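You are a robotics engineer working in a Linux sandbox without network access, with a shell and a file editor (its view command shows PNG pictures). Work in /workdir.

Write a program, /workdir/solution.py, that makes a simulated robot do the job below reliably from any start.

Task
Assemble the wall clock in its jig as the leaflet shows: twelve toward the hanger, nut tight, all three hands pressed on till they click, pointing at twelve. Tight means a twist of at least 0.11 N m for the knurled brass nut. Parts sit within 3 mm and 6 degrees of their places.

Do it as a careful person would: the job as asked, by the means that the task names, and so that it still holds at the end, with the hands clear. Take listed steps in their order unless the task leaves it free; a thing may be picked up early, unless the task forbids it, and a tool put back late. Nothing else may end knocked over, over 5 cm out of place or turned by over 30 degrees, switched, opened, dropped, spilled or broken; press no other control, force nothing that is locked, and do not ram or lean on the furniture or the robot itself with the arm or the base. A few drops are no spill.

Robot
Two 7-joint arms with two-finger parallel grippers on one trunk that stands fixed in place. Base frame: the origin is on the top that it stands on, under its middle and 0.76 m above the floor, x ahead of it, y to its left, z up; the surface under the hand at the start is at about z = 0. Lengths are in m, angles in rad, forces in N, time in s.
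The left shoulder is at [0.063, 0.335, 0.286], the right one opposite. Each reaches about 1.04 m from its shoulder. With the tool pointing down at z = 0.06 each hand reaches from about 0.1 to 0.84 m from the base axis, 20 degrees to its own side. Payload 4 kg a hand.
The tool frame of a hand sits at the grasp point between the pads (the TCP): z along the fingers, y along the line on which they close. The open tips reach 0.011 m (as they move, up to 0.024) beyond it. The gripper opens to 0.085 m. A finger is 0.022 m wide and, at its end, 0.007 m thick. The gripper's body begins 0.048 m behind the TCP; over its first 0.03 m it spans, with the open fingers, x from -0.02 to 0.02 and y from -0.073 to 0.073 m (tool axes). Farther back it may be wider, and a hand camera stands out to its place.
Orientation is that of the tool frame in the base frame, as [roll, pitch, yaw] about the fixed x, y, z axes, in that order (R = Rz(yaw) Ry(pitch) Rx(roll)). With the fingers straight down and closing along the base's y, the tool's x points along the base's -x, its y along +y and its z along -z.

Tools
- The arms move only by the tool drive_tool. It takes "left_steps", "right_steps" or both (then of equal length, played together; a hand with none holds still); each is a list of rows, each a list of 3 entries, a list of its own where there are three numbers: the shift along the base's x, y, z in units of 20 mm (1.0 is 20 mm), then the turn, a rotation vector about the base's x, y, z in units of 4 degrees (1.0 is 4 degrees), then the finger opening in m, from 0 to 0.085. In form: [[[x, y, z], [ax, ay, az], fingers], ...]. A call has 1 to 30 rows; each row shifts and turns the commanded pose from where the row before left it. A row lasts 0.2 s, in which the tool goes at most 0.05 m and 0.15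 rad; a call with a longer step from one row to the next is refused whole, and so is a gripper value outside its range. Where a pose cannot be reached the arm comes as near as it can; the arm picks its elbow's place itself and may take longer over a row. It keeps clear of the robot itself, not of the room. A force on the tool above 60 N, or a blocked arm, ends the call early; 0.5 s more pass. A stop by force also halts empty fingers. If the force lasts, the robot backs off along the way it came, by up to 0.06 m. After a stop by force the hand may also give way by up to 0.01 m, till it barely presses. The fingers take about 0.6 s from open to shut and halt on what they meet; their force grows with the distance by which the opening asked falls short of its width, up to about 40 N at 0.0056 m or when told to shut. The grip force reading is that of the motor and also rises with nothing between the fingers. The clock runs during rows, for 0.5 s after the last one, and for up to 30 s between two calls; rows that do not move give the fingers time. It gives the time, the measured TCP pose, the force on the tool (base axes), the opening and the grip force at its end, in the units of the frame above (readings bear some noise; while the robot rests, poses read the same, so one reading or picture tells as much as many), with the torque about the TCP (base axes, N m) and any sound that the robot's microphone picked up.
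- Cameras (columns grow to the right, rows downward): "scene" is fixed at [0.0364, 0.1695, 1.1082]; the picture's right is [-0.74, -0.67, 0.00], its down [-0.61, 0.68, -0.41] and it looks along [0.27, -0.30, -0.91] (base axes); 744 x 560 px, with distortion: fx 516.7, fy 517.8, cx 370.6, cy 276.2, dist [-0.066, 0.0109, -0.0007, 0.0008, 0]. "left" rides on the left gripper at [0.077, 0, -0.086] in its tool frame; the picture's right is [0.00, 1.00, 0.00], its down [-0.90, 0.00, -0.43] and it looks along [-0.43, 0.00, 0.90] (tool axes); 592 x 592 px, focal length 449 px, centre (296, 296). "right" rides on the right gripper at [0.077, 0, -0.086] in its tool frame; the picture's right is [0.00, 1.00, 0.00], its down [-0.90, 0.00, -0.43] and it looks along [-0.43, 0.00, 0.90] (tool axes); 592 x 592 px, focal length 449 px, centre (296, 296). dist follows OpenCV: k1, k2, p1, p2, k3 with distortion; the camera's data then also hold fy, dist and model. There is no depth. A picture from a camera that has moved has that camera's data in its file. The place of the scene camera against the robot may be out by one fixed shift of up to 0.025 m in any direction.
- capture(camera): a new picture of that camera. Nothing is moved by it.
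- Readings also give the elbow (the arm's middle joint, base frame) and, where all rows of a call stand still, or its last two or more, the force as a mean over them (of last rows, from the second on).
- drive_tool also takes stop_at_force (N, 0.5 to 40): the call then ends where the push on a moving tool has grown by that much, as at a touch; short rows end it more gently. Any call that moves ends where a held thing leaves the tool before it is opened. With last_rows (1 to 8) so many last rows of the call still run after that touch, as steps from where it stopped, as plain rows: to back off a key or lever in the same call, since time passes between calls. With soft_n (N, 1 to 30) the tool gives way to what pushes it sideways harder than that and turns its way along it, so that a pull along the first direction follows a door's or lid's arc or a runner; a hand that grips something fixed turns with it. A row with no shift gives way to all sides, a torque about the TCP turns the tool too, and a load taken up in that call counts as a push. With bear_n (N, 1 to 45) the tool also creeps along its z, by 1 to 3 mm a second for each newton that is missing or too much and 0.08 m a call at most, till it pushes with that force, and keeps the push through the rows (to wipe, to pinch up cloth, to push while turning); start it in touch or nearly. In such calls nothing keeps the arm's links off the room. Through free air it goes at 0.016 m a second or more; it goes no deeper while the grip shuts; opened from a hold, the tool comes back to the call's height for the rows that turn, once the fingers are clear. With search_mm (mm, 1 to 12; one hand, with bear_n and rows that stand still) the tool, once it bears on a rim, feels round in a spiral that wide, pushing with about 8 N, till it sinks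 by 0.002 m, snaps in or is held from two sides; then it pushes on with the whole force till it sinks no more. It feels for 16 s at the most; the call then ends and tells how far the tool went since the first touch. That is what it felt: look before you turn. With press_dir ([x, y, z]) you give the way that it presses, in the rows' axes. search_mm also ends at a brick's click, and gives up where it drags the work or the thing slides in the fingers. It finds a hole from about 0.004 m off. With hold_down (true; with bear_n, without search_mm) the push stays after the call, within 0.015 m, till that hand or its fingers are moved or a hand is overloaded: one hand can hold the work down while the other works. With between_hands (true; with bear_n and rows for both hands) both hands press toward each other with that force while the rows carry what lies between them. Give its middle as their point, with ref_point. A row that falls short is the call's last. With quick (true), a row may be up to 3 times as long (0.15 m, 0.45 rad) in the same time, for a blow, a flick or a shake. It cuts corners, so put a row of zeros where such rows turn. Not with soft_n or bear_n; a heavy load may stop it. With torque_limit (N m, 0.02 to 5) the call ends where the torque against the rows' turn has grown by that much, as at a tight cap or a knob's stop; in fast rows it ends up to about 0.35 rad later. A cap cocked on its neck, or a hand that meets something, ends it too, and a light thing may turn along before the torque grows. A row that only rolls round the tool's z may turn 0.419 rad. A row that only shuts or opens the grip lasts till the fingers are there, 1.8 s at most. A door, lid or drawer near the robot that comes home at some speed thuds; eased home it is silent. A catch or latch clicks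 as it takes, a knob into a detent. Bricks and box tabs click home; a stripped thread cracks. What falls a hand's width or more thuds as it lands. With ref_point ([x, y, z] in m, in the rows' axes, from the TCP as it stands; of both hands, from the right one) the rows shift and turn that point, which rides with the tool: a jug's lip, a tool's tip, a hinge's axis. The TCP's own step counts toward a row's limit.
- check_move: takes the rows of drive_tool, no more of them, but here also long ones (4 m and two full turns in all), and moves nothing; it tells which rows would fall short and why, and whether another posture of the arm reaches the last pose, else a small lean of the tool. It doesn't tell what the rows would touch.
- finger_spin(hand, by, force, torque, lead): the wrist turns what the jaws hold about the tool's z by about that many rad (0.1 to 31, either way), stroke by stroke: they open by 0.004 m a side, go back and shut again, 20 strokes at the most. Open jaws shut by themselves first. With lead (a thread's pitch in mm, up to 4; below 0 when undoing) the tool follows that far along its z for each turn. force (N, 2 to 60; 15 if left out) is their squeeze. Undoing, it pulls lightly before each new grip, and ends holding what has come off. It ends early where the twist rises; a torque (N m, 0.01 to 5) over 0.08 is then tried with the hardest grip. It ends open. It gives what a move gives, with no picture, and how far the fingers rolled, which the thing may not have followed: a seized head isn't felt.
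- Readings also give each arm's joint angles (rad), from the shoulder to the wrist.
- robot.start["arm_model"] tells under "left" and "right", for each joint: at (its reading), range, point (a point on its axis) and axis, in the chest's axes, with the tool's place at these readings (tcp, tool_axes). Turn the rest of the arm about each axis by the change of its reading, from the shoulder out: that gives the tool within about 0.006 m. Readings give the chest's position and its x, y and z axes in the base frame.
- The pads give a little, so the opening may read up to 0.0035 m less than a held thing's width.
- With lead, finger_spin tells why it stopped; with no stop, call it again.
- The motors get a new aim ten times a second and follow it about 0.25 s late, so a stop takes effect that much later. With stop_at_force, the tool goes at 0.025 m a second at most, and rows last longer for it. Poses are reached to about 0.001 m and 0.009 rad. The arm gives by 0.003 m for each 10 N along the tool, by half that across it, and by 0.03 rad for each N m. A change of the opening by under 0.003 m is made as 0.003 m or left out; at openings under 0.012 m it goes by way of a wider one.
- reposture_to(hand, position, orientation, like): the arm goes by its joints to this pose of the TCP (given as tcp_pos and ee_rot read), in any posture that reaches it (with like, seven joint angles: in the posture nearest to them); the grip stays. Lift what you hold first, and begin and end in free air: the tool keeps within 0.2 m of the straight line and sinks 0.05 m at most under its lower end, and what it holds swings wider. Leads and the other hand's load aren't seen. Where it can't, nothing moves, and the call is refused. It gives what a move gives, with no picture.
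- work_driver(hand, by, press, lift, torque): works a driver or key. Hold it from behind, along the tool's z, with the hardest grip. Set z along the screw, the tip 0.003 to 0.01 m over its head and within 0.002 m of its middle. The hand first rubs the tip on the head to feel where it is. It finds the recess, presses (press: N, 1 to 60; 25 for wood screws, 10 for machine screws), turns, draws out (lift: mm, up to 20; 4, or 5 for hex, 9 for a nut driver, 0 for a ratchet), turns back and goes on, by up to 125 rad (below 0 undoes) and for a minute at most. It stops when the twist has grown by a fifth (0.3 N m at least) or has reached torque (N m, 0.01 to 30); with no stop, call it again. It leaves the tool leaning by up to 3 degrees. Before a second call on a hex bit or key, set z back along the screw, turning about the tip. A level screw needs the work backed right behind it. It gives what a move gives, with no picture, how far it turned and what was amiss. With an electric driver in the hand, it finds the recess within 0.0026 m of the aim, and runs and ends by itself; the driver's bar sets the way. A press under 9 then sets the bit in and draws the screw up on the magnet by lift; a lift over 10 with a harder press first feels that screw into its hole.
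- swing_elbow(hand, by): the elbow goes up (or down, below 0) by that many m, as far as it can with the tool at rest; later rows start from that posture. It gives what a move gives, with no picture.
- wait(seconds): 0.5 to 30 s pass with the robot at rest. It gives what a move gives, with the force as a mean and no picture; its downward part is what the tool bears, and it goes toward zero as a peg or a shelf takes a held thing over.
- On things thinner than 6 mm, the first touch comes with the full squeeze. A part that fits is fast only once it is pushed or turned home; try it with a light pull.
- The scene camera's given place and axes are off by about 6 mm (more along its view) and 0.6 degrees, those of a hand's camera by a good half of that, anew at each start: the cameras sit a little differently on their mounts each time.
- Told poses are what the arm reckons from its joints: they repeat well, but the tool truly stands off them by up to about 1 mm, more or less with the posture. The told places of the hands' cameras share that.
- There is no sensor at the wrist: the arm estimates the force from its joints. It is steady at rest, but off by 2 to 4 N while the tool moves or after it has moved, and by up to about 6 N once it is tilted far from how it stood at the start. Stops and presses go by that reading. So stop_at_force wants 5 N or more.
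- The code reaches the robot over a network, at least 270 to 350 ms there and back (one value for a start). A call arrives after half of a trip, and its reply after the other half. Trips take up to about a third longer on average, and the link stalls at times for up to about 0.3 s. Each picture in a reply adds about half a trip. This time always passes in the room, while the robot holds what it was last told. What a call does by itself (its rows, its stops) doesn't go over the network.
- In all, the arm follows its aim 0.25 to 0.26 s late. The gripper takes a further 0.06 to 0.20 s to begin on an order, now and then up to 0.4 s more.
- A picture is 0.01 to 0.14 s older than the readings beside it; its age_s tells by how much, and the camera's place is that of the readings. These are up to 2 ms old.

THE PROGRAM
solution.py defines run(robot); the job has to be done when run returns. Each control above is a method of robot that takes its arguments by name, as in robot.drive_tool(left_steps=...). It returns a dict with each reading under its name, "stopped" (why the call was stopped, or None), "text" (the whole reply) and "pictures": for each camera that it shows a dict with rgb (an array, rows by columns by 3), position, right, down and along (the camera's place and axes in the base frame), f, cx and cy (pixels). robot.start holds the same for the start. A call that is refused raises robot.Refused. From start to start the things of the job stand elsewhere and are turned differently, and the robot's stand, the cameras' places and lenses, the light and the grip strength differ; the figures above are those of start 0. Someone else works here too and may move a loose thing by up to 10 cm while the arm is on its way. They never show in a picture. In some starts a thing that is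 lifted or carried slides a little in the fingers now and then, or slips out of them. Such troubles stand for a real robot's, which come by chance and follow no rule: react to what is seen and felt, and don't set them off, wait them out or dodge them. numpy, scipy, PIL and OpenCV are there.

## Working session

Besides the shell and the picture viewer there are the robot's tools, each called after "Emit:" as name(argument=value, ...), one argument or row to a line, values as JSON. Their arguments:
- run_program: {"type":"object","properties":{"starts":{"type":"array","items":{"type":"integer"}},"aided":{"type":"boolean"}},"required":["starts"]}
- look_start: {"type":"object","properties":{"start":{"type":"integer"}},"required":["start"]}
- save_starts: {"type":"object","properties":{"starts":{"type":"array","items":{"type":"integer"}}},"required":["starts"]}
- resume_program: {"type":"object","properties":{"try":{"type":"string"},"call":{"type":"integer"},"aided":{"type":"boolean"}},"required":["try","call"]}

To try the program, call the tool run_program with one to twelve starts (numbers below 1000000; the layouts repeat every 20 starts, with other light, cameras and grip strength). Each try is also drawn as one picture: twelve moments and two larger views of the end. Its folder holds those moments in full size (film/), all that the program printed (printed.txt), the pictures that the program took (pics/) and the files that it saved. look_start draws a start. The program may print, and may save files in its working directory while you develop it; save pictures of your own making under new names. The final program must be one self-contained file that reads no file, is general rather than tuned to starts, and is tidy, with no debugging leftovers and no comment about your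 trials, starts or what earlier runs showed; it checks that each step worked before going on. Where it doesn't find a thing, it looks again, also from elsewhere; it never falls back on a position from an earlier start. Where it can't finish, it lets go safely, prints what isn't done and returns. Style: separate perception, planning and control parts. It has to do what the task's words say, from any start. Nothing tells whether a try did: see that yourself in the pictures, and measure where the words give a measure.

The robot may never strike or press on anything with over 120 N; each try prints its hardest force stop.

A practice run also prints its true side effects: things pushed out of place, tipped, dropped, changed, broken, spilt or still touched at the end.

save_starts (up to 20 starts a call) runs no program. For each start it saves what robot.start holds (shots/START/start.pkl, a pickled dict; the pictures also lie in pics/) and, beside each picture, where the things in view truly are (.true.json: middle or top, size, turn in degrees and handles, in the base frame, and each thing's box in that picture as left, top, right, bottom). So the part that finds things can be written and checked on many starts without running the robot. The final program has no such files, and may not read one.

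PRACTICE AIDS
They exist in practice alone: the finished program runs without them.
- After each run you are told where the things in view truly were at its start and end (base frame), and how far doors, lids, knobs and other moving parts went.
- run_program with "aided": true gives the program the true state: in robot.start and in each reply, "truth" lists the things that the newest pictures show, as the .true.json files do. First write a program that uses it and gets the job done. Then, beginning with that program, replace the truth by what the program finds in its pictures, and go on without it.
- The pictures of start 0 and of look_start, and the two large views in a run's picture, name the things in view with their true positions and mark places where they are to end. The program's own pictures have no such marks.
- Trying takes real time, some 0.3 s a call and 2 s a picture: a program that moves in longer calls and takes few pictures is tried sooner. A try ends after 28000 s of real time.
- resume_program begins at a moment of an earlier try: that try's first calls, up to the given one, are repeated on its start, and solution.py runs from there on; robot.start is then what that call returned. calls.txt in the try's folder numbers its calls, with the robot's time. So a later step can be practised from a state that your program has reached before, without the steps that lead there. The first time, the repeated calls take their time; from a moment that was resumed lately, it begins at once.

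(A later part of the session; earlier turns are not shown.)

```bash
cd /workdir; cat src/e_control.py
```

```text
# ======================================================================================
# Control: the arms
# ======================================================================================

class Setback(Exception):
    """A step went wrong, and the part has to be looked for again."""


def read_pose(reply, side):
    pose = shift(*1000 * np.array(reply[side + "_tcp_pos"]))
    pose[:3, :3] = Rotation.from_euler("xyz", reply[side + "_ee_rot"]).as_matrix()
    return pose


def reposture(robot, side, pose, joints):
    return robot.reposture_to(hand=side, position=(pose[:3, 3] / 1000).tolist(), like=list(joints),
                              orientation=Rotation.from_matrix(pose[:3, :3]).as_euler("xyz").tolist())


def stow_right_arm(robot):
    """Raise the idle arm out of the way, near its own shoulder's line."""
    model = robot.start["arm_model"]["right"]
    joints = np.array(robot.start["right_joint angles"])
    joints[1:6] = 0.1 * np.sign(joints[1]), joints[0] - 0.12, 1.0, 0.0, 1.55
    pose = shift(*1000 * np.array(model["tcp"]))
    pose[:3, :3] = np.array(model["tool_axes"]).T
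    for axis, point, change in reversed(list(zip(model["axis"], model["point"], joints - model["at"]))):
        pivot = shift(*1000 * np.array(point))
        pose = pivot @ turn(*change * np.array(axis)) @ inverse(pivot) @ pose
    chest = shift(*1000 * np.array(robot.start["chest position"]))
    chest[:3, :3] = np.array(robot.start["chest axes"]).T
    reposture(robot, "right", chest @ pose, joints.tolist())


class Arm:
    """The working arm. Poses are reckoned from the hand camera's told place, which is the steadier reading."""
    HOME = tool_pose((250, 80, 320), 0)
    HOME_JOINTS = (0.8, 0.2, 0, 1.6, 0, 1.3, 2.3)

    def __init__(self, robot):
        self.robot = robot
        self.reply = robot.start
        self.opening = FULL_OPENING
        self.datum = 0.0        # added to heights so that they agree with the board's top as felt
        self.offsets = []       # from the tool's own reading to the one by the camera
        self.aim = self.pose    # the pose last commanded
        self.clicks = 0         # how many have been heard
        self.settled = False    # at rest in free air after a move long enough to be followed

    @property
    def pose(self):
        offset = np.mean(self.offsets, axis=0) if self.offsets else np.zeros(3)
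        return shift(*offset) @ shift(z=self.datum) @ read_pose(self.reply, "left")

    @property
    def width(self):
        return 1000 * self.reply["left_width"]

    @property
    def at_ease(self):
        """Whether the joints are still about as at home, with the elbow up and the wrist not wound round."""
        joints = self.reply["left_joint angles"]
        winding = joints[6] + bearing_and_lean(self.pose)[0] - self.HOME_JOINTS[6]
        return joints[1] > 0 and abs(joints[2]) < 0.7 and abs(winding) < 1.5

    def set_datum(self, change):
        self.datum += change
        self.aim = shift(z=change) @ self.aim

    def photograph(self, camera):
        picture = self.robot.capture(camera="left")["pictures"]["left"]
        told = shift(*1000 * np.array(picture["position"]))
        told[:3, :3] = Rotation.from_matrix(np.c_[picture["right"], picture["down"], picture["along"]]).as_matrix()
        tool = told @ inverse(CAMERA_MOUNT)
        if self.settled or not self.offsets:
            self.offsets.append(tool[:3, 3] - read_pose(self.reply, "left")[:3, 3])
            gain = 0.3 if len(self.offsets) > 1 else 1.0
            self.aim = nudged(self.aim, gain * step_between(self.aim, shift(z=self.datum) @ tool))
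            self.settled = False
        return View(picture, shift(z=self.datum) @ tool, self.width, camera)

    def go_home(self):
        """Go straight up clear of the work, and from there by the joints to the home posture."""
        if self.aim[2, 3] < 230:
            self.drive(self.steps_through([shift(z=230 - self.aim[2, 3]) @ self.aim], 30))
        self.reply = reposture(self.robot, "left", self.HOME, self.HOME_JOINTS)
        self.aim, self.settled = self.pose, False

    def ease(self):
        if not self.at_ease:
            self.go_home()

    def drive(self, steps, **options):
        """Play steps as rows; returns why the robot stopped early, or None."""
        for first in range(0, len(steps), 30):
            batch = steps[first:first + 30]
            rows = [[(s[:3] / 20).tolist(), (s[3:] / (4 * DEGREE)).tolist(), self.opening / 1000] for s in batch]
            self.reply = self.robot.drive_tool(left_steps=rows, **options)
            self.clicks += sum(line.startswith("heard") and ("snap" in line or "click" in line)
                               for line in self.reply["text"].splitlines())
            for step in batch:
                self.aim = nudged(self.aim, step)
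            if self.reply["stopped"]:
                return self.reply["stopped"]
        return None

    def steps_through(self, path, stride):
        steps = []
        for start, end in zip([self.aim, *path], path):
            step = step_between(start, end)
            count = int(np.ceil(max(np.linalg.norm(step[:3]) / stride, np.linalg.norm(step[3:]) / 0.14) - 0.01))
            steps += [step / max(count, 1)] * count
        return steps or [np.zeros(6)]

    def follow(self, path, stride):
        """Go through poses in free air, by so many mm a row at most."""
        steps = self.steps_through(path, stride)
        stopped = self.drive(steps)
        miss = step_between(self.aim, self.pose)
        if stopped or np.linalg.norm(miss[:3]) > 5 or np.linalg.norm(miss[3:]) > 0.05:
            self.aim = self.pose
            raise Setback(stopped or "the arm fell short")
        self.settled = np.linalg.norm(steps[-1][:3]) > 2

    def feel(self, goal, force, stride=3.0):
        """Go straight toward a pose till something is touched; returns how far short of it the tool is."""
        way = unit(goal[:3, 3] - self.aim[:3, 3])
        stopped = self.drive(self.steps_through([goal], stride), stop_at_force=force)
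        short = (goal[:3, 3] - self.pose[:3, 3]) @ way
        self.settled = False
        if stopped:
            self.aim = shift(*-short * way) @ goal
        return short

    def grip(self, opening):
        self.opening = float(np.clip(opening, 0, FULL_OPENING))
        self.drive([np.zeros(6)] * 2)
        if 0 < self.opening < 12:
            self.opening = self.width

    def screw(self, angle, pitch, torque):
        """Turn what is between the jaws; returns whether the twist rose to the torque."""
        self.reply = self.robot.finger_spin(hand="left", by=angle, lead=pitch, torque=torque)
        self.aim, self.opening, self.settled = self.pose, self.width, False
        return "twist" in (self.reply["stopped"] or "")
```

```bash
cd /workdir; sed -n 1,330p src/f_job.py
```

```text
# ======================================================================================
# The job: looking, handling, and the leaflet's steps with their checks
# ======================================================================================

SEEN = 0.27                 # the match from which a thing counts as seen
BORNE_OUT = 0.2             # the same, where touch has told already where it is
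NUT_TORQUE = 0.16           # N m; more than is asked, as the wrist's reading of it is rough
THREAD_PITCH = 1.0
AIM_OFFSETS = [(0, 0), (0, 0), (0.7, 0), (-0.7, 0), (0, 0.7), (0, -0.7), (1.5, 0), (-1.5, 0),
               (0.8, 1.2), (-0.8, -1.2), (-0.8, 1.2), (0.8, -1.2), (2.4, 0), (-2.4, 0)]


class Lookout:
    """Takes the camera to where things are, and keeps the scene up to date."""

    def __init__(self, arm):
        self.arm = arm
        self.camera = Camera()
        self.scene = None
        self.shapes = {part: part.shape for part in PARTS}
        self.views = []         # those in which a part was last found

    def look(self):
        return self.arm.photograph(self.camera)

    def travel(self, goal, opening):
        """Move the empty hand, well clear of everything."""
        points = np.r_[gripper_points(self.arm.opening), gripper_points(opening)]
        route = plan_route(self.arm.aim, goal, points, self.scene.relief(), 16)
        if route[0][2, 3] > self.arm.aim[2, 3] + 3:
            self.arm.follow(route[:1], 30)
        self.arm.opening = opening
        self.arm.follow(route, 36)

    def look_at(self, target, height, bearing=0.0, slant=14.0):
        goal = viewpoint(self.camera, np.array(target), height, bearing * DEGREE, slant * DEGREE)
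        goal = self.scene.intrusion(goal) @ goal
        rise = self.scene.relief().overlap(apply(goal, gripper_points(FULL_OPENING)), 16) + 12
        self.travel(shift(z=max(rise, 0)) @ goal, FULL_OPENING)
        return self.look()

    def survey(self):
        """Find the jig and the parts, and calibrate the camera and the tool's height on the way."""
        self.scene = scene = Scene(self.find_jig())
        scene.poses = {part: scene.board @ shift(*part.peg) for part in PARTS}
        self.touch_board()
        views = self.calibrate()
        self.arm.ease()
        self.measure_movement()
        dial = scan(DIAL.shape, views[0], scene.poses[DIAL][:3, 3], 20, [np.eye(4)], 0.8, 1)[0]
        dial = fit(DIAL.shape, dial, views, (2, 2, 2, 1, 1), 1.5).pose
        mark = twelve_mark_shape()
        twelve = fit(mark, turned_to_match(mark, dial, views[:2]), views, (0.01, 0.01, 0.01, 0.01, 5))
        if twelve.score < SEEN:
            raise Trouble("the dial's twelve was not found")
        scene.poses[DIAL] = twelve.pose
        self.shapes[DIAL] = printed_dial(views[0], twelve.pose)
        self.camera.cast = colour_cast(views[0], twelve.pose)
        tray = self.look_at(apply(scene.board, (0, -190, 10)), 260)
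        outline = Shape(spacing=6).edge(rectangle(*BOARD_HALF), 0, 1, 1)
        scene.board = level(fit(outline, scene.movement, [views[0], tray], (0.3, 0.3, 0.1, 0.01, 2), 6).pose)
        scene.poses.update({part: scene.board @ shift(*part.peg) for part in PARTS if part is not DIAL})

    def find_jig(self):
        for x, y in [(0, 0), (0, -150), (0, 150), (90, 0), (-70, 0)]:
            if x or y:
                self.arm.follow([shift(x, y) @ Arm.HOME], 36)
            view = self.look()
            movement = locate_movement(view, (view.pose[0, 3] + 100, view.pose[1, 3], BOARD_TOP))
            if movement.score > 0.4:
                return shift(z=BOARD_TOP - movement.pose[2, 3]) @ level(movement.pose)
        raise Trouble("the movement was not found")

    def follow_jig(self):
        """Look whether the board has been moved, with all that is on it; returns whether it has."""
        scene = self.scene
        view = self.look_at(apply(scene.movement, (0, 0, 20)), 330)
        if scene.mounted(DIAL):
            before = scene.poses[DIAL]
            found = self.identify(DIAL, [view], before[:3, 3], 110, False)
        else:
            before, found = scene.movement, locate_movement(view, scene.movement[:3, 3])
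        if found.score < 0.4 or np.linalg.norm((found.pose - before)[:2, 3]) < 5:
            return False
        scene.move_all(shift(z=before[2, 3] - found.pose[2, 3]) @ level(found.pose) @ inverse(level(before)))
        self.measure_shaft()
        return True

    def touch_board(self):
        """Feel the board's top beside the jig with the shut fingers, as the datum for all heights."""
        touch = tool_pose(apply(self.scene.board, (10, -80, finger_reach(0))), 0)
        self.travel(shift(z=30) @ touch, 0)
        for start, stride in [(10, 3), (4, 1)]:
            self.arm.follow([shift(z=start) @ touch], 10)
            short = self.arm.feel(shift(z=-12) @ touch, 5, stride)
            if short < 1:
                raise Trouble("the board is not where it was seen")
            self.arm.set_datum(12 - short)
        self.arm.follow([shift(z=30) @ touch], 10)

    def calibrate(self):
        """Look at the dial from several sides till the views agree; returns them."""
        for _ in range(3):
            dial = next(self.candidates(DIAL, self.scene.poses[DIAL][:3, 3], 0.4), None)
            if dial is None:
                raise Trouble("the dial was not found")
            face = shift(*dial.pose[:3, 3]) @ shift(z=5)
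            self.scene.poses[DIAL] = level(dial.pose)
            views = [self.look_at(face[:3, 3], *stance) for stance in
                     [(230, 10, 11), (165, 15, 4), (165, 0, 24), (165, 60, 22), (165, 110, 8), (230, 130, 20)]]
            face, disagreement = calibrate(self.camera, views, face)
            if disagreement < 0.2:
                self.scene.poses[DIAL] = face @ shift(z=-5)
                return views
            self.camera.mount = CAMERA_MOUNT
        raise Trouble("the camera could not be calibrated")

    def measure_movement(self):
        """Place the shaft and the hanger exactly; their known height settles the camera's."""
        scene, shape = self.scene, movement_shape(body=False)
        target = apply(scene.movement, (8, 0, 25))
        views = [self.look_at(target, 140, *stance) for stance in [(90, 27), (45, 0), (0, 27)]]
        guesses = [shift(*guess[:2, 3], BOARD_TOP + z) @ turn(z=heading(scene.movement))
                   for guess in scan(movement_shape(body=True), views[1], scene.movement[:3, 3], 20,
                                     [turn(z=heading(scene.movement))], 0.8, 1) for z in range(-12, 13, 3)]
        found = best_of([fit(shape, guess, views, (5, 5, 3, 0.01, 3)) for guess in guesses])
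        if found.score < SEEN:
            raise Trouble("the shaft was not found")
        correction = shift(z=BOARD_TOP - found.pose[2, 3])
        self.camera.mount = inverse(correction) @ self.camera.mount
        scene.poses[DIAL] = correction @ scene.poses[DIAL]
        scene.board = scene.movement = correction @ level(found.pose)

    def measure_shaft(self):
        """Look at the shaft from two sides and place it anew: the movement has some play in the jig."""
        scene, above = self.scene, self.scene.stack_height()
        views = [self.look_at(apply(scene.movement, (0, 0, 35)), 125, bearing, 30) for bearing in (90, 0)]
        if above < HOUR.seat + HOUR.height + 1:
            shape = shaft_shape(above)
            found = best_of([fit(shape, scene.movement @ shift(x, y), views, (1.5, 1.5, 0.3, 0.01, 0.01), 0.8)
                             for x, y in itertools.product((-0.8, 0, 0.8), repeat=2)])
            if found.score > BORNE_OUT:
                scene.movement = shift(*(found.pose - scene.movement)[:2, 3]) @ scene.movement
        if scene.mounted(DIAL):
            dial, shape = scene.poses[DIAL], self.shapes[DIAL]
            found = fit(shape, dial, views, (1, 1, 1, 2, 3))
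            if found.score < SEEN + 0.1:
                found = best_of([found, fit(shape, turned_to_match(shape, dial, views), views, (1, 1, 1, 2, 3))])
            if found.score > SEEN:
                scene.poses[DIAL] = found.pose
        return views

    def identify(self, part, views, centre, radius, thorough):
        found = recognise(part, views, np.array(centre), radius, thorough)
        if self.shapes[part] is part.shape:
            return found
        shape = self.shapes[part]
        return fit(shape, turned_to_match(shape, found.pose, views), views, (3, 3, 3, 3, 3))

    def confirm(self, part, pose, views):
        """The best fit of a part about where it is believed to be."""
        guesses = [pose @ shift(*s) for s in [(0, 0, 0), (0, 0, 2.5), (0, 0, -2.5), (2, 0, 0), (-2, 0, 0)]]
        if part is NUT:
            guesses += [pose @ shift(z=z) for z in (-5, 5)]
        if part.kind == "hand":
            guesses += [pose @ turn(0, 6 * DEGREE, a * DEGREE) for a in (-5, 0, 5)]
        play = (2, 2, 0.7, 2, 6) if len(views) == 1 else (2, 2, 2, 4, 6)
        return best_of([fit(self.shapes[part], guess, views, play, 2.5) for guess in guesses])

    def inspect(self, part, place):
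        """Look closely at a place from three sides; gives the part's likeliest pose there, and the views."""
        height = 260 if part is DIAL else 170
        views = [self.look_at(place, height, *stance) for stance in [(150, 22), (60, 22), (0, 0)]]
        found = self.identify(part, views, place, 45 if part.kind == "hand" else 20, True)
        if not self.scene.on_shaft(found.pose):
            sinkage = self.scene.relief(without=part).sinkage(part, found.pose)
            if abs(sinkage) < 2:
                found.pose = shift(z=sinkage) @ found.pose
            elif abs(sinkage) > 5:
                found.score *= 0.7
        return found, views

    def candidates(self, part, near, least):
        """Sightings that may be the part, from round a place and then from further and further off."""
        scene = self.scene
        spots = apply(scene.board, [(x, y, 10) for x in (0, -120, 100) for y in range(-300, 301, 150)])
        spots = sorted(spots, key=lambda spot: np.linalg.norm(spot - near))
        for bearing, spot in [(0, near), (90, near), (170, near), *itertools.product([0], spots)]:
            self.arm.ease()
            view = self.look_at((*spot[:2], BOARD_TOP + 10), 330 if part is DIAL else 260, bearing)
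            relief, sightings = scene.relief(without=part), []
            for x, y in [(0, 0)] if part is DIAL else itertools.product((-45, 45), (-90, 0, 90)):
                centre = apply(turn(z=bearing * DEGREE), (x, y, 0)) + spot
                centre[2] = BOARD_TOP + 10 if relief.floor(centre) > BOARD_TOP - 1 else 10
                sightings.append(self.identify(part, [view], centre, 110 if part is DIAL else 50, False))
            sightings.sort(key=lambda sighting: -sighting.score)
            yield from (sighting for sighting in sightings[:2] if sighting.score > least)

    def search(self, part):
        """Look for a lost part; gives it, and the views that show it."""
        near, tried = self.scene.last_seen[part], []
        for candidate in self.candidates(part, near, BORNE_OUT):
            place = part.middle(candidate.pose)
            if any(np.linalg.norm((place - other)[:2]) < 15 for other in tried):
                continue
            found, views = self.inspect(part, place)
            if found.score > SEEN:
                return found, views
            tried.append(place)
            if len(tried) == 10:
                break
        raise Trouble(f"the {part.name} was not found")

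    def find(self, part):
        """Bring a part's pose in the scene up to date."""
        scene = self.scene
        if part in scene.poses:
            pose = scene.poses[part]
            if scene.mounted(part):
                views, least = self.measure_shaft(), BORNE_OUT
            else:
                views, least = [self.look_at(part.middle(pose), 230 if part is DIAL else 150)], SEEN + 0.1
            found = self.confirm(part, pose, views)
            if found.score > least:
                scene.poses[part], self.views = found.pose, views
                return
            if self.follow_jig():
                self.find(part)
                return
            scene.lose(part, part.middle(pose))
        found, self.views = self.search(part)
        scene.poses[part] = found.pose

    def still_there(self, part):
        """Refine the pose of the part just found with one more view; returns whether that bears it out."""
        pose, view = self.scene.poses[part], self.look()
        found = self.confirm(part, pose, [*self.views, view])
        least = 0.1 if self.scene.mounted(part) else BORNE_OUT
        if np.linalg.norm((found.pose - pose)[:3, 3]) > 3 or match(self.shapes[part], found.pose, [view]) < least:
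            self.scene.lose(part, part.middle(pose))
            return False
        self.scene.poses[part] = found.pose
        return True

    def check_held(self, part, held):
        """Where a held part is in the tool's frame now: it may have slid in the fingers."""
        view, shape = self.look(), self.shapes[part]
        found = fit(shape, view.tool @ held, [view], (1.0, 1.0, 0.4, 2.5, 4), 1.5)
        slid = best_of([fit(shape, view.tool @ nudged(held, np.r_[x, 0, 0, 0, pitch * DEGREE, 0]), [view],
                            (3, 1.0, 1.5, 8, 4))
                        for x in (-7, -3.5, 0, 3.5, 7) for pitch in (-16, 0, 16)])
        if slid.score > 1.5 * found.score + 0.03:
            found = slid
        return inverse(view.tool) @ found.pose if found.score > BORNE_OUT else held


@dataclass
class Load:
    """What is in the fingers."""
    part: Part
    held: np.ndarray        # its pose in the tool's frame
    width: float

    def points(self):
        """Points on it and on the gripper, in the tool's frame."""
        skin = self.part.shape.skin[::11 if self.part is DIAL else 3]
        return np.r_[gripper_points(self.width), apply(self.held, skin)]


class Assembler:
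    """Carries out the leaflet's steps."""

    def __init__(self, robot):
        self.robot = robot
        self.arm = Arm(robot)
        self.eyes = Lookout(self.arm)
        self.load = None
        self.failed_grasps = []
        self.fastened = set()   # the nut once it is tight, and the hands that have clicked
        self.clicks_counted = 0
        self.done = []

    @property
    def scene(self):
        return self.eyes.scene

    def assemble(self):
        stow_right_arm(self.robot)
        self.arm.go_home()
        self.eyes.survey()
        for part in PARTS:
            self.fit_part(part)
            self.done.append(part)
            self.scene.twelve = self.scene.twist(DIAL) / 2 if NUT in self.done else 0.0

    def fit_part(self, part):
        """Look where the part is and take the next step from there, till it is seen to be fitted."""
        upset = False
        for _ in range(20):
            try:
                if upset:
                    self.recover()
                upset = False
                self.arm.ease()
                self.eyes.find(part)
                step = self.next_step(part)
                if step is None:
                    return
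                step(part)
            except Setback as setback:
                print(f"{part.name}: {setback}; trying again")
                upset = True
        raise Trouble(f"the {part.name} could not be fitted")

    def next_step(self, part):
        scene, fastened = self.scene, part in self.fastened
        needs_fastening = part is NUT or part.kind == "hand"
        if not scene.mounted(part) or scene.rise(part) > (part.slack if needs_fastening else 2.5):
            return self.bring
        if abs(scene.twist(DIAL if part is NUT else part)) > (4.5 if fastened else 2.5) * DEGREE:
            return self.straighten_dial if part is NUT else self.straighten
        if needs_fastening and (not fastened or scene.rise(part) > 1.5):
            return self.tighten_nut if part is NUT else self.press_hand
        return None

    # ---- Handling

    def holding(self):
        return self.load is not None and self.arm.width > max(self.load.width - 2.5, 1.0)
```

```bash
cd /workdir; sed -n 331,800p src/f_job.py; cat dev/tail.py dev/hooks.py dev/x_drop.py
```

```text
    def require_hold(self):
        if not self.holding():
            raise Setback("it left the fingers")

    def take_hold(self, part):
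        """Close the fingers on a part, after a last look from just over it."""
        arm, scene = self.arm, self.scene
        pose = scene.poses[part]
        grasp = plan_grasp(scene, part, pose, self.failed_grasps)
        if grasp is None:
            raise Trouble(f"the {part.name} lies where the fingers can't get at it")
        self.eyes.travel(grasp.tool @ shift(z=-part.height - 14), grasp.opening)
        if not self.eyes.still_there(part):
            raise Setback("it is no longer where it was")
        self.failed_grasps.append(grasp.tool)
        grasp.tool = shift(*apply(scene.poses[part], grasp.site) - apply(pose, grasp.site)) @ grasp.tool
        arm.follow([grasp.tool @ shift(z=-part.height - 7)], 8)
        if arm.feel(grasp.tool, 5) > grasp.spare + 1:
            raise Setback("the fingers met something")
        grasp.tool = arm.pose
        arm.grip(part.width - 4 if part is GASKET and not grasp.by_faces else 0)
        if not max(grasp.width - 3.5, 0.6) < arm.width < grasp.width + 3.5:
            raise Setback("the fingers missed it")
        self.load = Load(part, gripped(grasp, scene.poses.pop(part)), arm.width)

    def lift(self):
        """Draw the held part slowly up off whatever it sits on."""
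        rise = self.scene.relief().overlap(apply(self.arm.aim, self.load.points()), 2)
        self.arm.follow([shift(z=max(rise, 0) + 3) @ self.arm.aim], 5)
        self.require_hold()

    def carry(self, goal, via=()):
        self.arm.follow(plan_route(self.arm.aim, goal, self.load.points(), self.scene.relief(), 7, via), 12)
        self.require_hold()

    def review_hold(self):
        """Look at the part in the fingers; returns whether it has slid there."""
        before = self.load.held
        self.load.held = self.eyes.check_held(self.load.part, before)
        return np.linalg.norm((self.load.held - before)[:3, 3]) > 1.2

    def bring(self, part):
        """Take a part to the shaft or, where the grip is unfit for that, to the board for a better one."""
        self.fastened.discard(part)
        self.clicks_counted = self.arm.clicks
        self.take_hold(part)
        self.lift()
        self.failed_grasps.clear()
        self.review_hold()
        if self.thread_on():
            self.release()
        else:
            self.set_down()
            self.eyes.measure_shaft()

    def thread_on(self):
        """Take the held part down over the shaft, feeling round for it; returns whether it went on."""
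        arm, scene, load = self.arm, self.scene, self.load
        hover = shift(z=SHAFT_TOP + 6 - load.part.seat)
        goal = mounting_pose(scene, load.part, load.held)
        if goal is None:
            return False
        self.carry(hover @ goal, lane(scene, load.part, arm.aim[:3, 3]))
        misses = 0
        for _ in range(len(AIM_OFFSETS) + 4):
            if self.review_hold():
                misses = 0
            goal = mounting_pose(scene, load.part, load.held)
            if goal is None or misses == len(AIM_OFFSETS):
                break
            goal = shift(*AIM_OFFSETS[misses]) @ goal
            if np.linalg.norm(step_between(arm.aim, hover @ goal)) > 0.3:
                arm.follow([shift(z=-1.5) @ hover @ goal], 5)
            short = arm.feel(shift(z=0.6) @ goal, 5)
            self.require_hold()
            if short + 0.6 < load.part.slack:
                return True
            arm.follow([hover @ goal], 6)
            self.require_hold()
            misses += 1
        return False

    def set_down(self):
        load = self.load
        goal = plan_set_down(self.scene, load.part, load.held, self.arm.aim, load.width + 8)
        self.carry(shift(z=12) @ goal)
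        self.arm.feel(shift(z=0.5) @ goal, 5)
        self.release()

    def release(self):
        load, self.load = self.load, None
        self.scene.poses[load.part] = self.arm.pose @ load.held
        self.arm.grip(max(load.width + 9, 15))
        self.back_off()

    def back_off(self):
        self.arm.follow([self.arm.aim @ shift(z=-22)], 10)

    def recover(self):
        """After a setback, get the fingers empty and clear."""
        if self.holding():
            self.lift()
            self.set_down()
            return
        if self.load is None:
            self.arm.grip(max(self.arm.width + 6, self.arm.opening))
        else:
            self.scene.lose(self.load.part, self.load.part.middle(self.arm.pose @ self.load.held))
            self.load = None
        self.back_off()

    # ---- Work on the shaft

    def straighten(self, part):
        """Turn the dial or a hand on the shaft till it points at twelve."""
        angle = -self.scene.twist(part)
        if abs(angle) > 20 * DEGREE and part not in self.fastened and self.scene.stack_height() < part.seat + 9:
            return self.bring(part)
        self.take_hold(part)
        self.arm.follow(turning_path(self.scene, self.arm.aim, np.clip(angle, -20 * DEGREE, 20 * DEGREE)), 3)
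        self.release()

    def straighten_dial(self, nut):
        """Turn the dial under the nut, which is eased first if it is tight."""
        if nut in self.fastened:
            self.undo_nut(0.5)
            self.eyes.find(DIAL)
        self.straighten(DIAL)

    def reach_round_nut(self):
        scene = self.scene
        height = max(scene.rise(NUT) - 0.5, 0) + NUT.bite + finger_reach(NUT.width)
        grip = tool_pose(apply(scene.seat(NUT), (0, 0, height)), 100 * DEGREE)
        self.eyes.travel(shift(z=22) @ grip, NUT.width + 12)
        if self.arm.feel(grip, 5) > 2.5:
            raise Setback("the fingers met something")

    def leave_nut(self):
        self.arm.grip(NUT.width + 12)
        self.arm.go_home()

    def undo_nut(self, turns):
        self.fastened.discard(NUT)
        self.reach_round_nut()
        self.arm.screw(-2 * np.pi * turns, -THREAD_PITCH, 2 * NUT_TORQUE)
        self.leave_nut()

    def tighten_nut(self, nut):
        """Screw the nut down till it resists three times in a row.

        One that jammed on the way is undone first, and one that doesn't bite is put on anew.
        """
        if nut in self.fastened:
            self.undo_nut(2)
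        self.reach_round_nut()
        to_go, stops = 2 * np.pi * (max(self.scene.rise(nut), 0) / THREAD_PITCH + 1), 0
        while to_go > 0 and stops < 3:
            angle = 0.6 if stops else np.clip(to_go, 0.6, 4 * np.pi)
            stops = stops + 1 if self.arm.screw(angle, THREAD_PITCH, NUT_TORQUE) else 0
            to_go -= min(angle, 0.2) if stops else angle
        self.leave_nut()
        self.scene.poses[nut] = self.scene.seat(nut)
        if stops == 3:
            self.fastened.add(nut)
            return
        self.eyes.find(nut)
        if self.scene.rise(nut) > 4.5:
            self.bring(nut)

    def press_hand(self, part):
        """Press on the hub with the fingertips, either side of the shaft, till the hand clicks."""
        arm, scene = self.arm, self.scene
        top = part.shape.skin[:, 2].max() + (2 if part is SECOND else 0)
        home = tool_pose(apply(scene.seat(part), (0, 0, top + finger_reach(8))), heading(scene.movement))
        self.eyes.travel(shift(z=SHAFT_TOP + 12 - part.seat) @ home, 20)
        arm.grip(0 if part is SECOND else 8)
        arm.feel(home, 5)
        for force in (24, 34):
            if arm.clicks == self.clicks_counted:
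                arm.feel(shift(z=-force * 0.6) @ home, force, 1.0)
        if arm.clicks > self.clicks_counted:
            self.fastened.add(part)
        self.clicks_counted = arm.clicks
        arm.grip(13)
        self.back_off()

    def withdraw(self):
        """Leave the hand empty, open and well above the work."""
        if self.scene is not None:
            if self.holding():
                self.recover()
            self.eyes.travel(tool_pose(apply(self.scene.board, (0, 0, 220)), 0), FULL_OPENING)


def run(robot):
    assembler = Assembler(robot)
    try:
        assembler.assemble()
    except (Trouble, Setback, robot.Refused) as trouble:
        print("Stopped:", trouble)
    try:
        assembler.withdraw()
    except (Setback, robot.Refused) as trouble:
        print("Could not withdraw the hand:", trouble)
    missing = [part.name for part in PARTS if part not in assembler.done]
    print("Not fitted: " + ", ".join(missing) if missing else "The clock is assembled.")


# ---------------------------------------------------------------- development logging
import pickle, time, traceback
np.set_printoptions(precision=1, suppress=True, linewidth=250)
_TN={'gasket':'rubber gasket','dial':'berry clock dial','washer':'steel washer','nut':'knurled brass nut','hour hand':'hour hand','minute hand':'minute hand','second hand':'second hand'}
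_HUB={'hour hand':17.5,'minute hand':28,'second hand':28.5}
_LIMIT=[1700,700]; _LOG=[]; _TRUTH={}; _CTX={'clock':0,'pics':0}
def _show(p): return '%s t%s h%.1f'%(p[:3,3],np.degrees(np.arctan2(p[:2,2],p[2,2])).round(),np.degrees(heading(p)))
def _say(*a): print('[%d c%d p%d]'%(_CTX['clock'],len(_LOG),_CTX['pics']),*a)
class _Spy:
    def __init__(s,r): s._r=r; s.start=r.start; s.Refused=r.Refused
    def __getattr__(s,n):
        def f(**kw):
            if _CTX['clock']>_LIMIT[0] or time.process_time()>_LIMIT[1]: raise RuntimeError('out of time')
            r=getattr(s._r,n)(**kw); keep={k:v for k,v in r.items() if k!='pictures'}
            keep['pictures']={k:dict(v,rgb=cv2.imencode('.png',v['rgb'])[1]) for k,v in (r.get('pictures') or {}).items()}
            _CTX['pics']+=len(keep['pictures']); _CTX['clock']=r.get('clock',_CTX['clock']); _LOG.append((n,kw,keep))
            for t in r.get('truth') or []: _TRUTH[t['name']]=t
            if n=='reposture_to' and len(_LOG)>2: _say('  home')
            if n!='capture':
                ex=[l for l in r['text'].split('\n') if not l.startswith(('left_','right_','chest','clock','left joints','right joints','stopped','head pan'))]
                if n=='finger_spin' and not r['stopped'] and kw['by']>12: pass
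                elif ex or (r['stopped'] and 'as much as was asked' not in r['stopped']): _say('  !!',n,r['stopped'],ex,r['left_tcp_pos'],r['left_width'],np.round(r['left_joint angles'],1) if n=='finger_spin' else '')
            return r
        return f
def _wrap(owner,name,fn):
    old=getattr(owner,name) if owner is not None else globals()[name]
    def new(*a,**k):
        r=old(*a,**k)
        try: fn(r,*a,**k)
        except Exception: traceback.print_exc()
        return r
    setattr(owner,name,new) if owner is not None else globals().__setitem__(name,new)
def _tr(part):
    t=_TRUTH.get(_TN[part.name])
    if not t or 'foot_top_z' not in t: return ''
    a=np.radians(t['yaw']+90); c=np.array(t['centre'][:2])*1000-_HUB.get(part.name,0)*np.array([np.cos(a),np.sin(a)])
    return ' TRUE %s z%.0f h%.0f t%s'%(c,t['foot_top_z'][0]*1000,t['yaw']+90,t['tilt'])
_wrap(Lookout,'survey',lambda r,s:_say('survey mov',_show(s.scene.movement),'board h%.2f'%np.degrees(heading(s.scene.board)),'datum %.2f'%s.arm.datum,'mount',(s.camera.mount-CAMERA_MOUNT)[:3,3],'off',np.mean(s.arm.offsets,0),'cast',s.camera.cast*100))
_wrap(None,'calibrate',lambda r,*a:r[1]>0.1 and _say('calib %.3f'%r[1]))
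_wrap(Lookout,'measure_shaft',lambda r,s:_say('shaft %.2f %.2f'%tuple(s.scene.movement[:2,3])))
_wrap(Lookout,'confirm',lambda r,s,p,pose,v:_say(' confirm',p.name,len(v),_show(r.pose)+' %.2f'%r.score,_tr(p)) if (r.score<0.45 or s.scene.on_shaft(r.pose) or len(v)>2) else None)
_wrap(Lookout,'inspect',lambda r,s,p,pl:_say(' inspect',p.name,_show(r[0].pose),'%.2f'%r[0].score,_tr(p)))
_wrap(Lookout,'check_held',lambda r,s,p,h:np.linalg.norm(step_between(h,r)*[1,1,1,20,20,20])>0.8 and _say(' held',p.name,step_between(h,r)[:3],np.degrees(step_between(h,r)[3:]),_tr(p)))
_wrap(None,'plan_grasp',lambda r,sc,p,*a:(not r or r.cost>0.5) and _say(' grasp',p.name,r and (r.tool[:3,3],np.degrees(np.hstack(bearing_and_lean(r.tool))),'cost %.1f open %.0f spare %.1f'%(r.cost,r.opening,r.spare),r.site,r.by_faces)))
_wrap(Arm,'feel',lambda r,s,g,f,*a:r>1 and _say('  feel',f,'short %.1f'%r,'F',s.reply['left_force']))
_wrap(None,'plan_set_down',lambda r,sc,p,h,*a:_say(' set down',_show(r@h),np.degrees(np.hstack(bearing_and_lean(r)))))
_run=run
def run(robot):
    try: _run(_Spy(robot))
    except Exception: traceback.print_exc(file=__import__('sys').stdout)
    _say('end cpu %.0f'%time.process_time())
    pickle.dump((dict(robot.start,pictures={}),_LOG),open('log.pkl','wb'))

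_DROPPED=set(); _carry=Assembler.carry
def _dropping(s,goal,via=()):
    part=s.load.part
    rng=np.random.default_rng(int(abs(s.robot.start['left_tcp_pos'][0])*1e5+s.eyes.camera.cast[1]*0)+PARTS.index(part)+_SEED)
    if part in _DROPPED or rng.random()>_SHARE.get(part.name,1): _DROPPED.add(part); return _carry(s,goal,via)
    _DROPPED.add(part)
    route=plan_route(s.arm.aim,goal,s.load.points(),s.scene.relief(),7,via); k=max(1,int(len(route)*rng.uniform(0.1,0.92)))
    steps=s.arm.steps_through(route[:k+2],12); w=s.arm.opening
    row=lambda st,o:[(st[:3]/20).tolist(),(st[3:]/(4*DEGREE)).tolist(),o/1000]
    rows=[row(st,w) for st in steps[:-2]]+[row(st,s.load.width+14) for st in steps[-2:]]
    for i in range(0,len(rows),30): s.arm.reply=s.robot.drive_tool(left_steps=rows[i:i+30])
    s.arm.aim=s.arm.pose; s.arm.grip(0); s.eyes.look(); _say('DROP',part.name,'%d/%d'%(k,len(route)),'from',(s.arm.pose@s.load.held)[:3,3],_tr(part))
    s.require_hold()
Assembler.carry=_dropping
_SEED=0; _SHARE={}
```

```bash
cd /workdir; ls runs | tail -8; cat dev/p.sh; dev/p.sh runs/021_start100 0 400 210 2>/dev/null | head -150
```

```text
019_start100
019_start102
019_start103
019_start104
020_start113
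021_start100
021_start102
021_start103
#!/bin/bash
grep -v "head pan, tilt: \[[-0-9., ]*\]'\] \[\|feel 5 short 1[12]\.\|feel 5 short [12]\.\|\] shaft " /workdir/runs/$1/printed.txt | sed -e 's/the force on the tool changed by as much as was asked; the commanded pose now lies on the row.s line, as far along as the tool got/F/; s/; the commanded pose is now the measured one//; s/left hand out of reach, approached as far as the arm can//; s/the twist at the wrist rose to the torque asked for/TWIST/; s/.head pan[^]]*\]., //; s/(1 is at the shoulder)//; s/stopped in row [0-9]* (left hand)://; s/np.False_//;s/array//g; s/  */ /g' | sed -n "${2:-1},${3:-60}p" | cut -c1-${4:-190}
```

```bash
cd /workdir; dev/p.sh 021_start100 1 110 170
```

```text
[56 c32 p12] survey mov [303.8 79.6 40. ] t[0. 0.] h-0.1 board h0.10 datum -0.20 mount [-2.7 2.7 3.8] off [-1.3 -0.7 -0. ] cast [1.2 7.4]
[74 c44 p16] DROP gasket 11/16 from [307.9 56.4 97.9] TRUE [313. 35.] z40 h0 t28
gasket: it left the fingers; trying again
[95 c53 p20] inspect gasket [312.1 34.5 49.4] t[ -1. -29.] h0.1 0.51 TRUE [313. 35.] z40 h0 t28
[95 c53 p20] grasp gasket (([311.9, 23.5, 69. ]), ([89.9, 9. , -0.5]), 'cost 4.9 open 46 spare 4.8', ([0. , 0. , 1.5]), )
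[104 c55 p21] confirm gasket 4 [312. 34.5 47.7] t[ -1. -29.] h0.2 0.50 TRUE [313. 35.] z40 h0 t28
[134 c70 p25] confirm gasket 2 [303.6 79.6 57.4] t[1. 0.] h-88.7 0.44 TRUE [305. 80.] z57 h270 t0
[148 c79 p28] held dial [ 0.7 -0.8 0.1] [ 0.6 0.7 -0.2] TRUE [306. 279.] z61 h35 t0
[154 c82 p29] DROP dial 7/21 from [302.2 198.2 76.7] TRUE [305. 217.] z36 h25 t8
dial: it left the fingers; trying again
[174 c91 p33] inspect dial [303.9 217.9 50. ] t[-0. -8.] h23.9 0.71 TRUE [305. 217.] z36 h25 t8
[182 c93 p34] confirm dial 4 [304. 217.9 50.6] t[-0. -8.] h24.0 0.70 TRUE [305. 217.] z36 h25 t8
[190 c98 p35] held dial [ 0.3 -0.8 0.1] [0.4 0.5 0.2] TRUE [306. 217.] z39 h25 t8
[213 c107 p38] confirm dial 2 [303.9 79.8 60.3] t[ 0. -0.] h-0.4 0.73 TRUE [305. 80.] z60 h0 t0
[226 c116 p41] held washer [-0.5 0. -0. ] [ 3.1 -0.1 -0.2] TRUE [ 357. -120.] z61 h0 t4
[233 c119 p42] DROP washer 15/22 from [312.3 33.6 91.6] TRUE [315. 19.] z65 h3 t26
washer: it left the fingers; trying again
[254 c128 p46] inspect washer [313.8 18.3 70.6] t[-6. 29.] h1.4 0.58 TRUE [315. 19.] z65 h3 t26
[254 c128 p46] grasp washer (([311.8, 29.2, 93.9]), ([81.7, -9.1, -8.4]), 'cost 6.6 open 36 spare 0.8', ([0., 0., 1.]), )
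[262 c130 p47] confirm washer 4 [313.8 18.3 71. ] t[-5. 29.] h1.1 0.54 TRUE [315. 19.] z65 h3 t26
washer: the fingers missed it; trying again
[274 c137 p48] grasp washer (([312.6, 29.2, 89.7]), ([100. , -7.3, -1.4]), 'cost 8.2 open 27 spare 3.7', ([0., 0., 1.]), )
washer: the fingers missed it; trying again
[292 c146 p50] grasp washer (([315. , 28.1, 91.7]), ([100., 0., -0.]), 'cost 5.8 open 27 spare 1.5', ([0., 0., 1.]), )
[313 c156 p53] feel 5 short 3.2 F [0.8, 0.3, 1.2]
[321 c160 p53] home
[330 c164 p55] confirm washer 2 [302.8 79.7 65.5] t[-1. 2.] h-101.8 0.48 TRUE [304. 80.] z65 h-89 t0
[334 c166 p56] confirm nut 1 [ 355.3 -182.7 51.5] t[-1. 0.] h0.1 0.42 TRUE [ 357. -182.] z50 h0 t0
[350 c176 p59] DROP nut 9/27 from [323.6 -91.8 75.9] TRUE [ 325. -105.] z40 h0 t0
nut: it left the fingers; trying again
[370 c185 p63] inspect nut [ 323.5 -106.3 39.6] t[1. 2.] h-135.5 0.58 TRUE [ 325. -105.] z40 h0 t0
[377 c187 p64] confirm nut 4 [ 323.4 -106.1 40.2] t[1. 0.] h-135.6 0.57 TRUE [ 325. -105.] z40 h0 t0
[386 c193 p65] !! drive_tool the held thing left the tool [] [0.3255, -0.0773, 0.0778] 0.0 
nut: the held thing left the tool; trying again
[407 c202 p69] inspect nut [323.8 -87.7 39.6] t[1. 1.] h90.3 0.57 TRUE [325. -87.] z40 h0 t0
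[413 c204 p70] confirm nut 4 [323.8 -87.7 40.3] t[1. 1.] h90.3 0.56 TRUE [325. -87.] z40 h0 t0
[429 c212 p72] feel 5 short 4.3 F [0.3, -0.6, 1.6]
[442 c219 p74] confirm nut 2 [303.1 79.6 73.1] t[ 1. -0.] h90.3 0.47 TRUE [305. 80.] z73 h0 t0
[634 c226 p74] !! finger_spin TWIST ['fingers rolled: 0.209', 'strokes: 2'] [0.3049, 0.0805, 0.0928] 0.0307 [ 0.4 0.5 -0.5 2.1 0.4 0.6 0.6]
[646 c227 p74] !! finger_spin TWIST ['fingers rolled: 0.035', 'strokes: 2'] [0.3051, 0.0806, 0.0927] 0.0307 [ 0.4 0.5 -0.6 2.1 0.4 0.6 0.7]
[657 c228 p74] !! finger_spin TWIST ['fingers rolled: 0.035', 'strokes: 2'] [0.3053, 0.0809, 0.0927] 0.03 [ 0.3 0.5 -0.6 2.1 0.5 0.6 0.8]
[665 c231 p74] home
[674 c235 p76] confirm nut 2 [303.2 79.2 66.6] t[2. 2.] h-0.3 0.42 TRUE [305. 80.] z67 h-20 t0
[691 c247 p80] DROP hour hand 3/17 from [281. -42.7 70.4] TRUE [304. -41.2] z40 h166 t180
hour hand: it left the fingers; trying again
[717 c256 p84] inspect hour hand [268.7 -33.4 45.5] t[179. 179.] h-14.0 0.50 TRUE [304. -41.2] z40 h166 t180
[717 c256 p84] grasp hour hand (([285.3, -37.4, 63.4]), ([-4., 0., -0.]), 'cost 12.6 open 19 spare 0.0', ([17, 0, 5]), )
[741 c258 p85] confirm hour hand 4 [268.7 -33.4 46.1] t[179. 179.] h-14.0 0.48 TRUE [304. -41.2] z40 h166 t180
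hour hand: the fingers missed it; trying again
[753 c266 p86] grasp hour hand (([283.2, -38. , 63.4]), ([ 6.6, 0. , -0. ]), 'cost 11.9 open 19 spare 1.2', ([17, 0, 5]), )
hour hand: the fingers missed it; trying again
[769 c276 p88] grasp hour hand (([285.9, -37. , 63.4]), ([14.7, 0. , -0. ]), 'cost 13.1 open 19 spare 0.7', ([17, 0, 5]), )
hour hand: the fingers missed it; trying again
[784 c286 p90] grasp hour hand (([282.1, -38.2, 63.4]), ([195.8, 0. , -0. ]), 'cost 13.1 open 19 spare 2.0', ([17, 0, 5]), )
hour hand: the fingers missed it; trying again
[810 c296 p92] grasp hour hand (([280.9, -36.9, 63.4]), ([17.5, 0. , -0. ]), 'cost 13.0 open 13 spare 1.2', ([17, 0, 5]), )
hour hand: the fingers missed it; trying again
[824 c306 p94] grasp hour hand (([289.2, -35.1, 63.4]), ([20.5, 0. , -0. ]), 'cost 13.9 open 19 spare 1.7', ([27, 0, 5]), )
hour hand: the fingers missed it; trying again
[839 c316 p96] grasp hour hand (([285.4, -34.1, 63.4]), ([21.5, 0. , -0. ]), 'cost 14.0 open 19 spare 0.9', ([17, 0, 5]), )
hour hand: the fingers missed it; trying again
[854 c326 p98] grasp hour hand (([280.6, -32.5, 63.4]), ([22.2, 0. , -0. ]), 'cost 13.0 open 19 spare 1.0', ([17, 0, 5]), )
[857 c328 p99] confirm hour hand 2 [260.8 -37.5 44.8] t[178. 179.] h12.1 0.44 TRUE [296.1 -29.4] z40 h192 t180
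hour hand: the fingers missed it; trying again
[873 c336 p100] grasp hour hand (([281.2, -34.6, 63.4]), ([13.9, 0. , -0. ]), 'cost 13.3 open 19 spare 0.2', ([17, 0, 5]), )
hour hand: the fingers missed it; trying again
[888 c346 p102] grasp hour hand (([283.2, -29.9, 64.4]), ([25.2, 0. , -0. ]), 'cost 14.6 open 19 spare 0.0', ([17, 0, 5]), )
hour hand: the fingers missed it; trying again
[908 c356 p104] grasp hour hand (([277.3, -33.5, 63.4]), ([37.2, 0. , -0. ]), 'cost 12.7 open 19 spare 0.6', ([17, 0, 5]), )
[912 c358 p105] confirm hour hand 2 [261.9 -41.3 45.7] t[ 178. -180.] h27.2 0.43 TRUE [294.6 -25.1] z40 h207 t180
hour hand: the fingers missed it; trying again
[928 c366 p106] grasp hour hand (([278.6, -31.5, 63.4]), ([29.3, 0. , -0. ]), 'cost 13.3 open 19 spare 1.1', ([17, 0, 5]), )
hour hand: the fingers missed it; trying again
[949 c376 p108] grasp hour hand (([278.2, -31. , 63.4]), ([40.7, 0. , -0. ]), 'cost 13.6 open 19 spare 1.0', ([17, 0, 5]), )
[952 c378 p109] confirm hour hand 2 [260.6 -41.9 45.4] t[ 177. -180.] h30.5 0.44 TRUE [292.2 -23.2] z40 h210 t180
hour hand: the fingers missed it; trying again
[965 c386 p110] grasp hour hand (([276.2, -29.4, 63.4]), ([33., 0., -0.]), 'cost 13.4 open 19 spare 0.9', ([17, 0, 5]), )
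[968 c388 p111] confirm hour hand 2 [258.7 -40.5 45.5] t[178. 180.] h32.6 0.44 TRUE [289.7 -21.5] z40 h213 t180
hour hand: the fingers missed it; trying again
[980 c396 p112] grasp hour hand (([272.7, -30.4, 63.4]), ([46.6, 0. , -0. ]), 'cost 12.7 open 19 spare 1.0', ([17, 0, 5]), )
[984 c398 p113] confirm hour hand 2 [258.8 -40.5 45.3] t[178. 180.] h36.2 0.43 TRUE [288.2 -19.7] z40 h216 t180
hour hand: the fingers missed it; trying again
[997 c406 p114] grasp hour hand (([271.8, -27.2, 63.4]), ([43.8, 0. , -0. ]), 'cost 13.6 open 19 spare 0.8', ([17, 0, 5]), )
[1000 c408 p115] confirm hour hand 2 [256.6 -41.3 45.9] t[ 177. -180.] h43.4 0.41 TRUE [283.8 -17.1] z40 h223 t180
hour hand: the fingers missed it; trying again
[1013 c416 p116] grasp hour hand (([268.9, -30.1, 63.4]), ([53.9, 0. , -0. ]), 'cost 13.8 open 13 spare 1.3', ([17, 0, 5]), )
[1017 c418 p117] confirm hour hand 2 [256.4 -41.8 45.9] t[177. 180.] h43.4 0.42 TRUE [282.8 -17.1] z40 h223 t180
[1021 c420 p117] feel 5 short 6.0 F [0.0, 0.7, 1.8]
hour hand: the fingers met something; trying again
[1027 c425 p118] confirm hour hand 1 [256.4 -41.8 45.8] t[177. 180.] h44.3 0.42 TRUE [282.6 -16.8] z40 h224 t180
[1027 c425 p118] grasp hour hand (([270.8, -27.1, 63.4]), ([54.3, 0. , -0. ]), 'cost 13.7 open 19 spare 0.9', ([17, 0, 5]), )
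[1031 c427 p119] confirm hour hand 2 [256.2 -41.8 45.7] t[177. 180.] h44.0 0.40 TRUE [282.6 -16.8] z40 h224 t180
hour hand: the fingers missed it; trying again
[1044 c435 p120] grasp hour hand (([268.3, -25.7, 63.4]), ([57.7, 0. , -0. ]), 'cost 13.7 open 19 spare 1.1', ([17, 0, 5]), )
[1048 c437 p121] confirm hour hand 2 [254.6 -41.2 46. ] t[178. 180.] h47.2 0.42 TRUE [279.9 -15.2] z40 h227 t180
hour hand: the fingers missed it; trying again
Stopped: the hour hand could not be fitted
[1055 c441 p121] !! drive_tool the held thing left the tool [] [0.2691, -0.0253, 0.1084] 0.0 
Could not withdraw the hand: the held thing left the tool
Not fitted: hour hand, minute hand, second hand
[1055 c441 p121] end cpu 153
```

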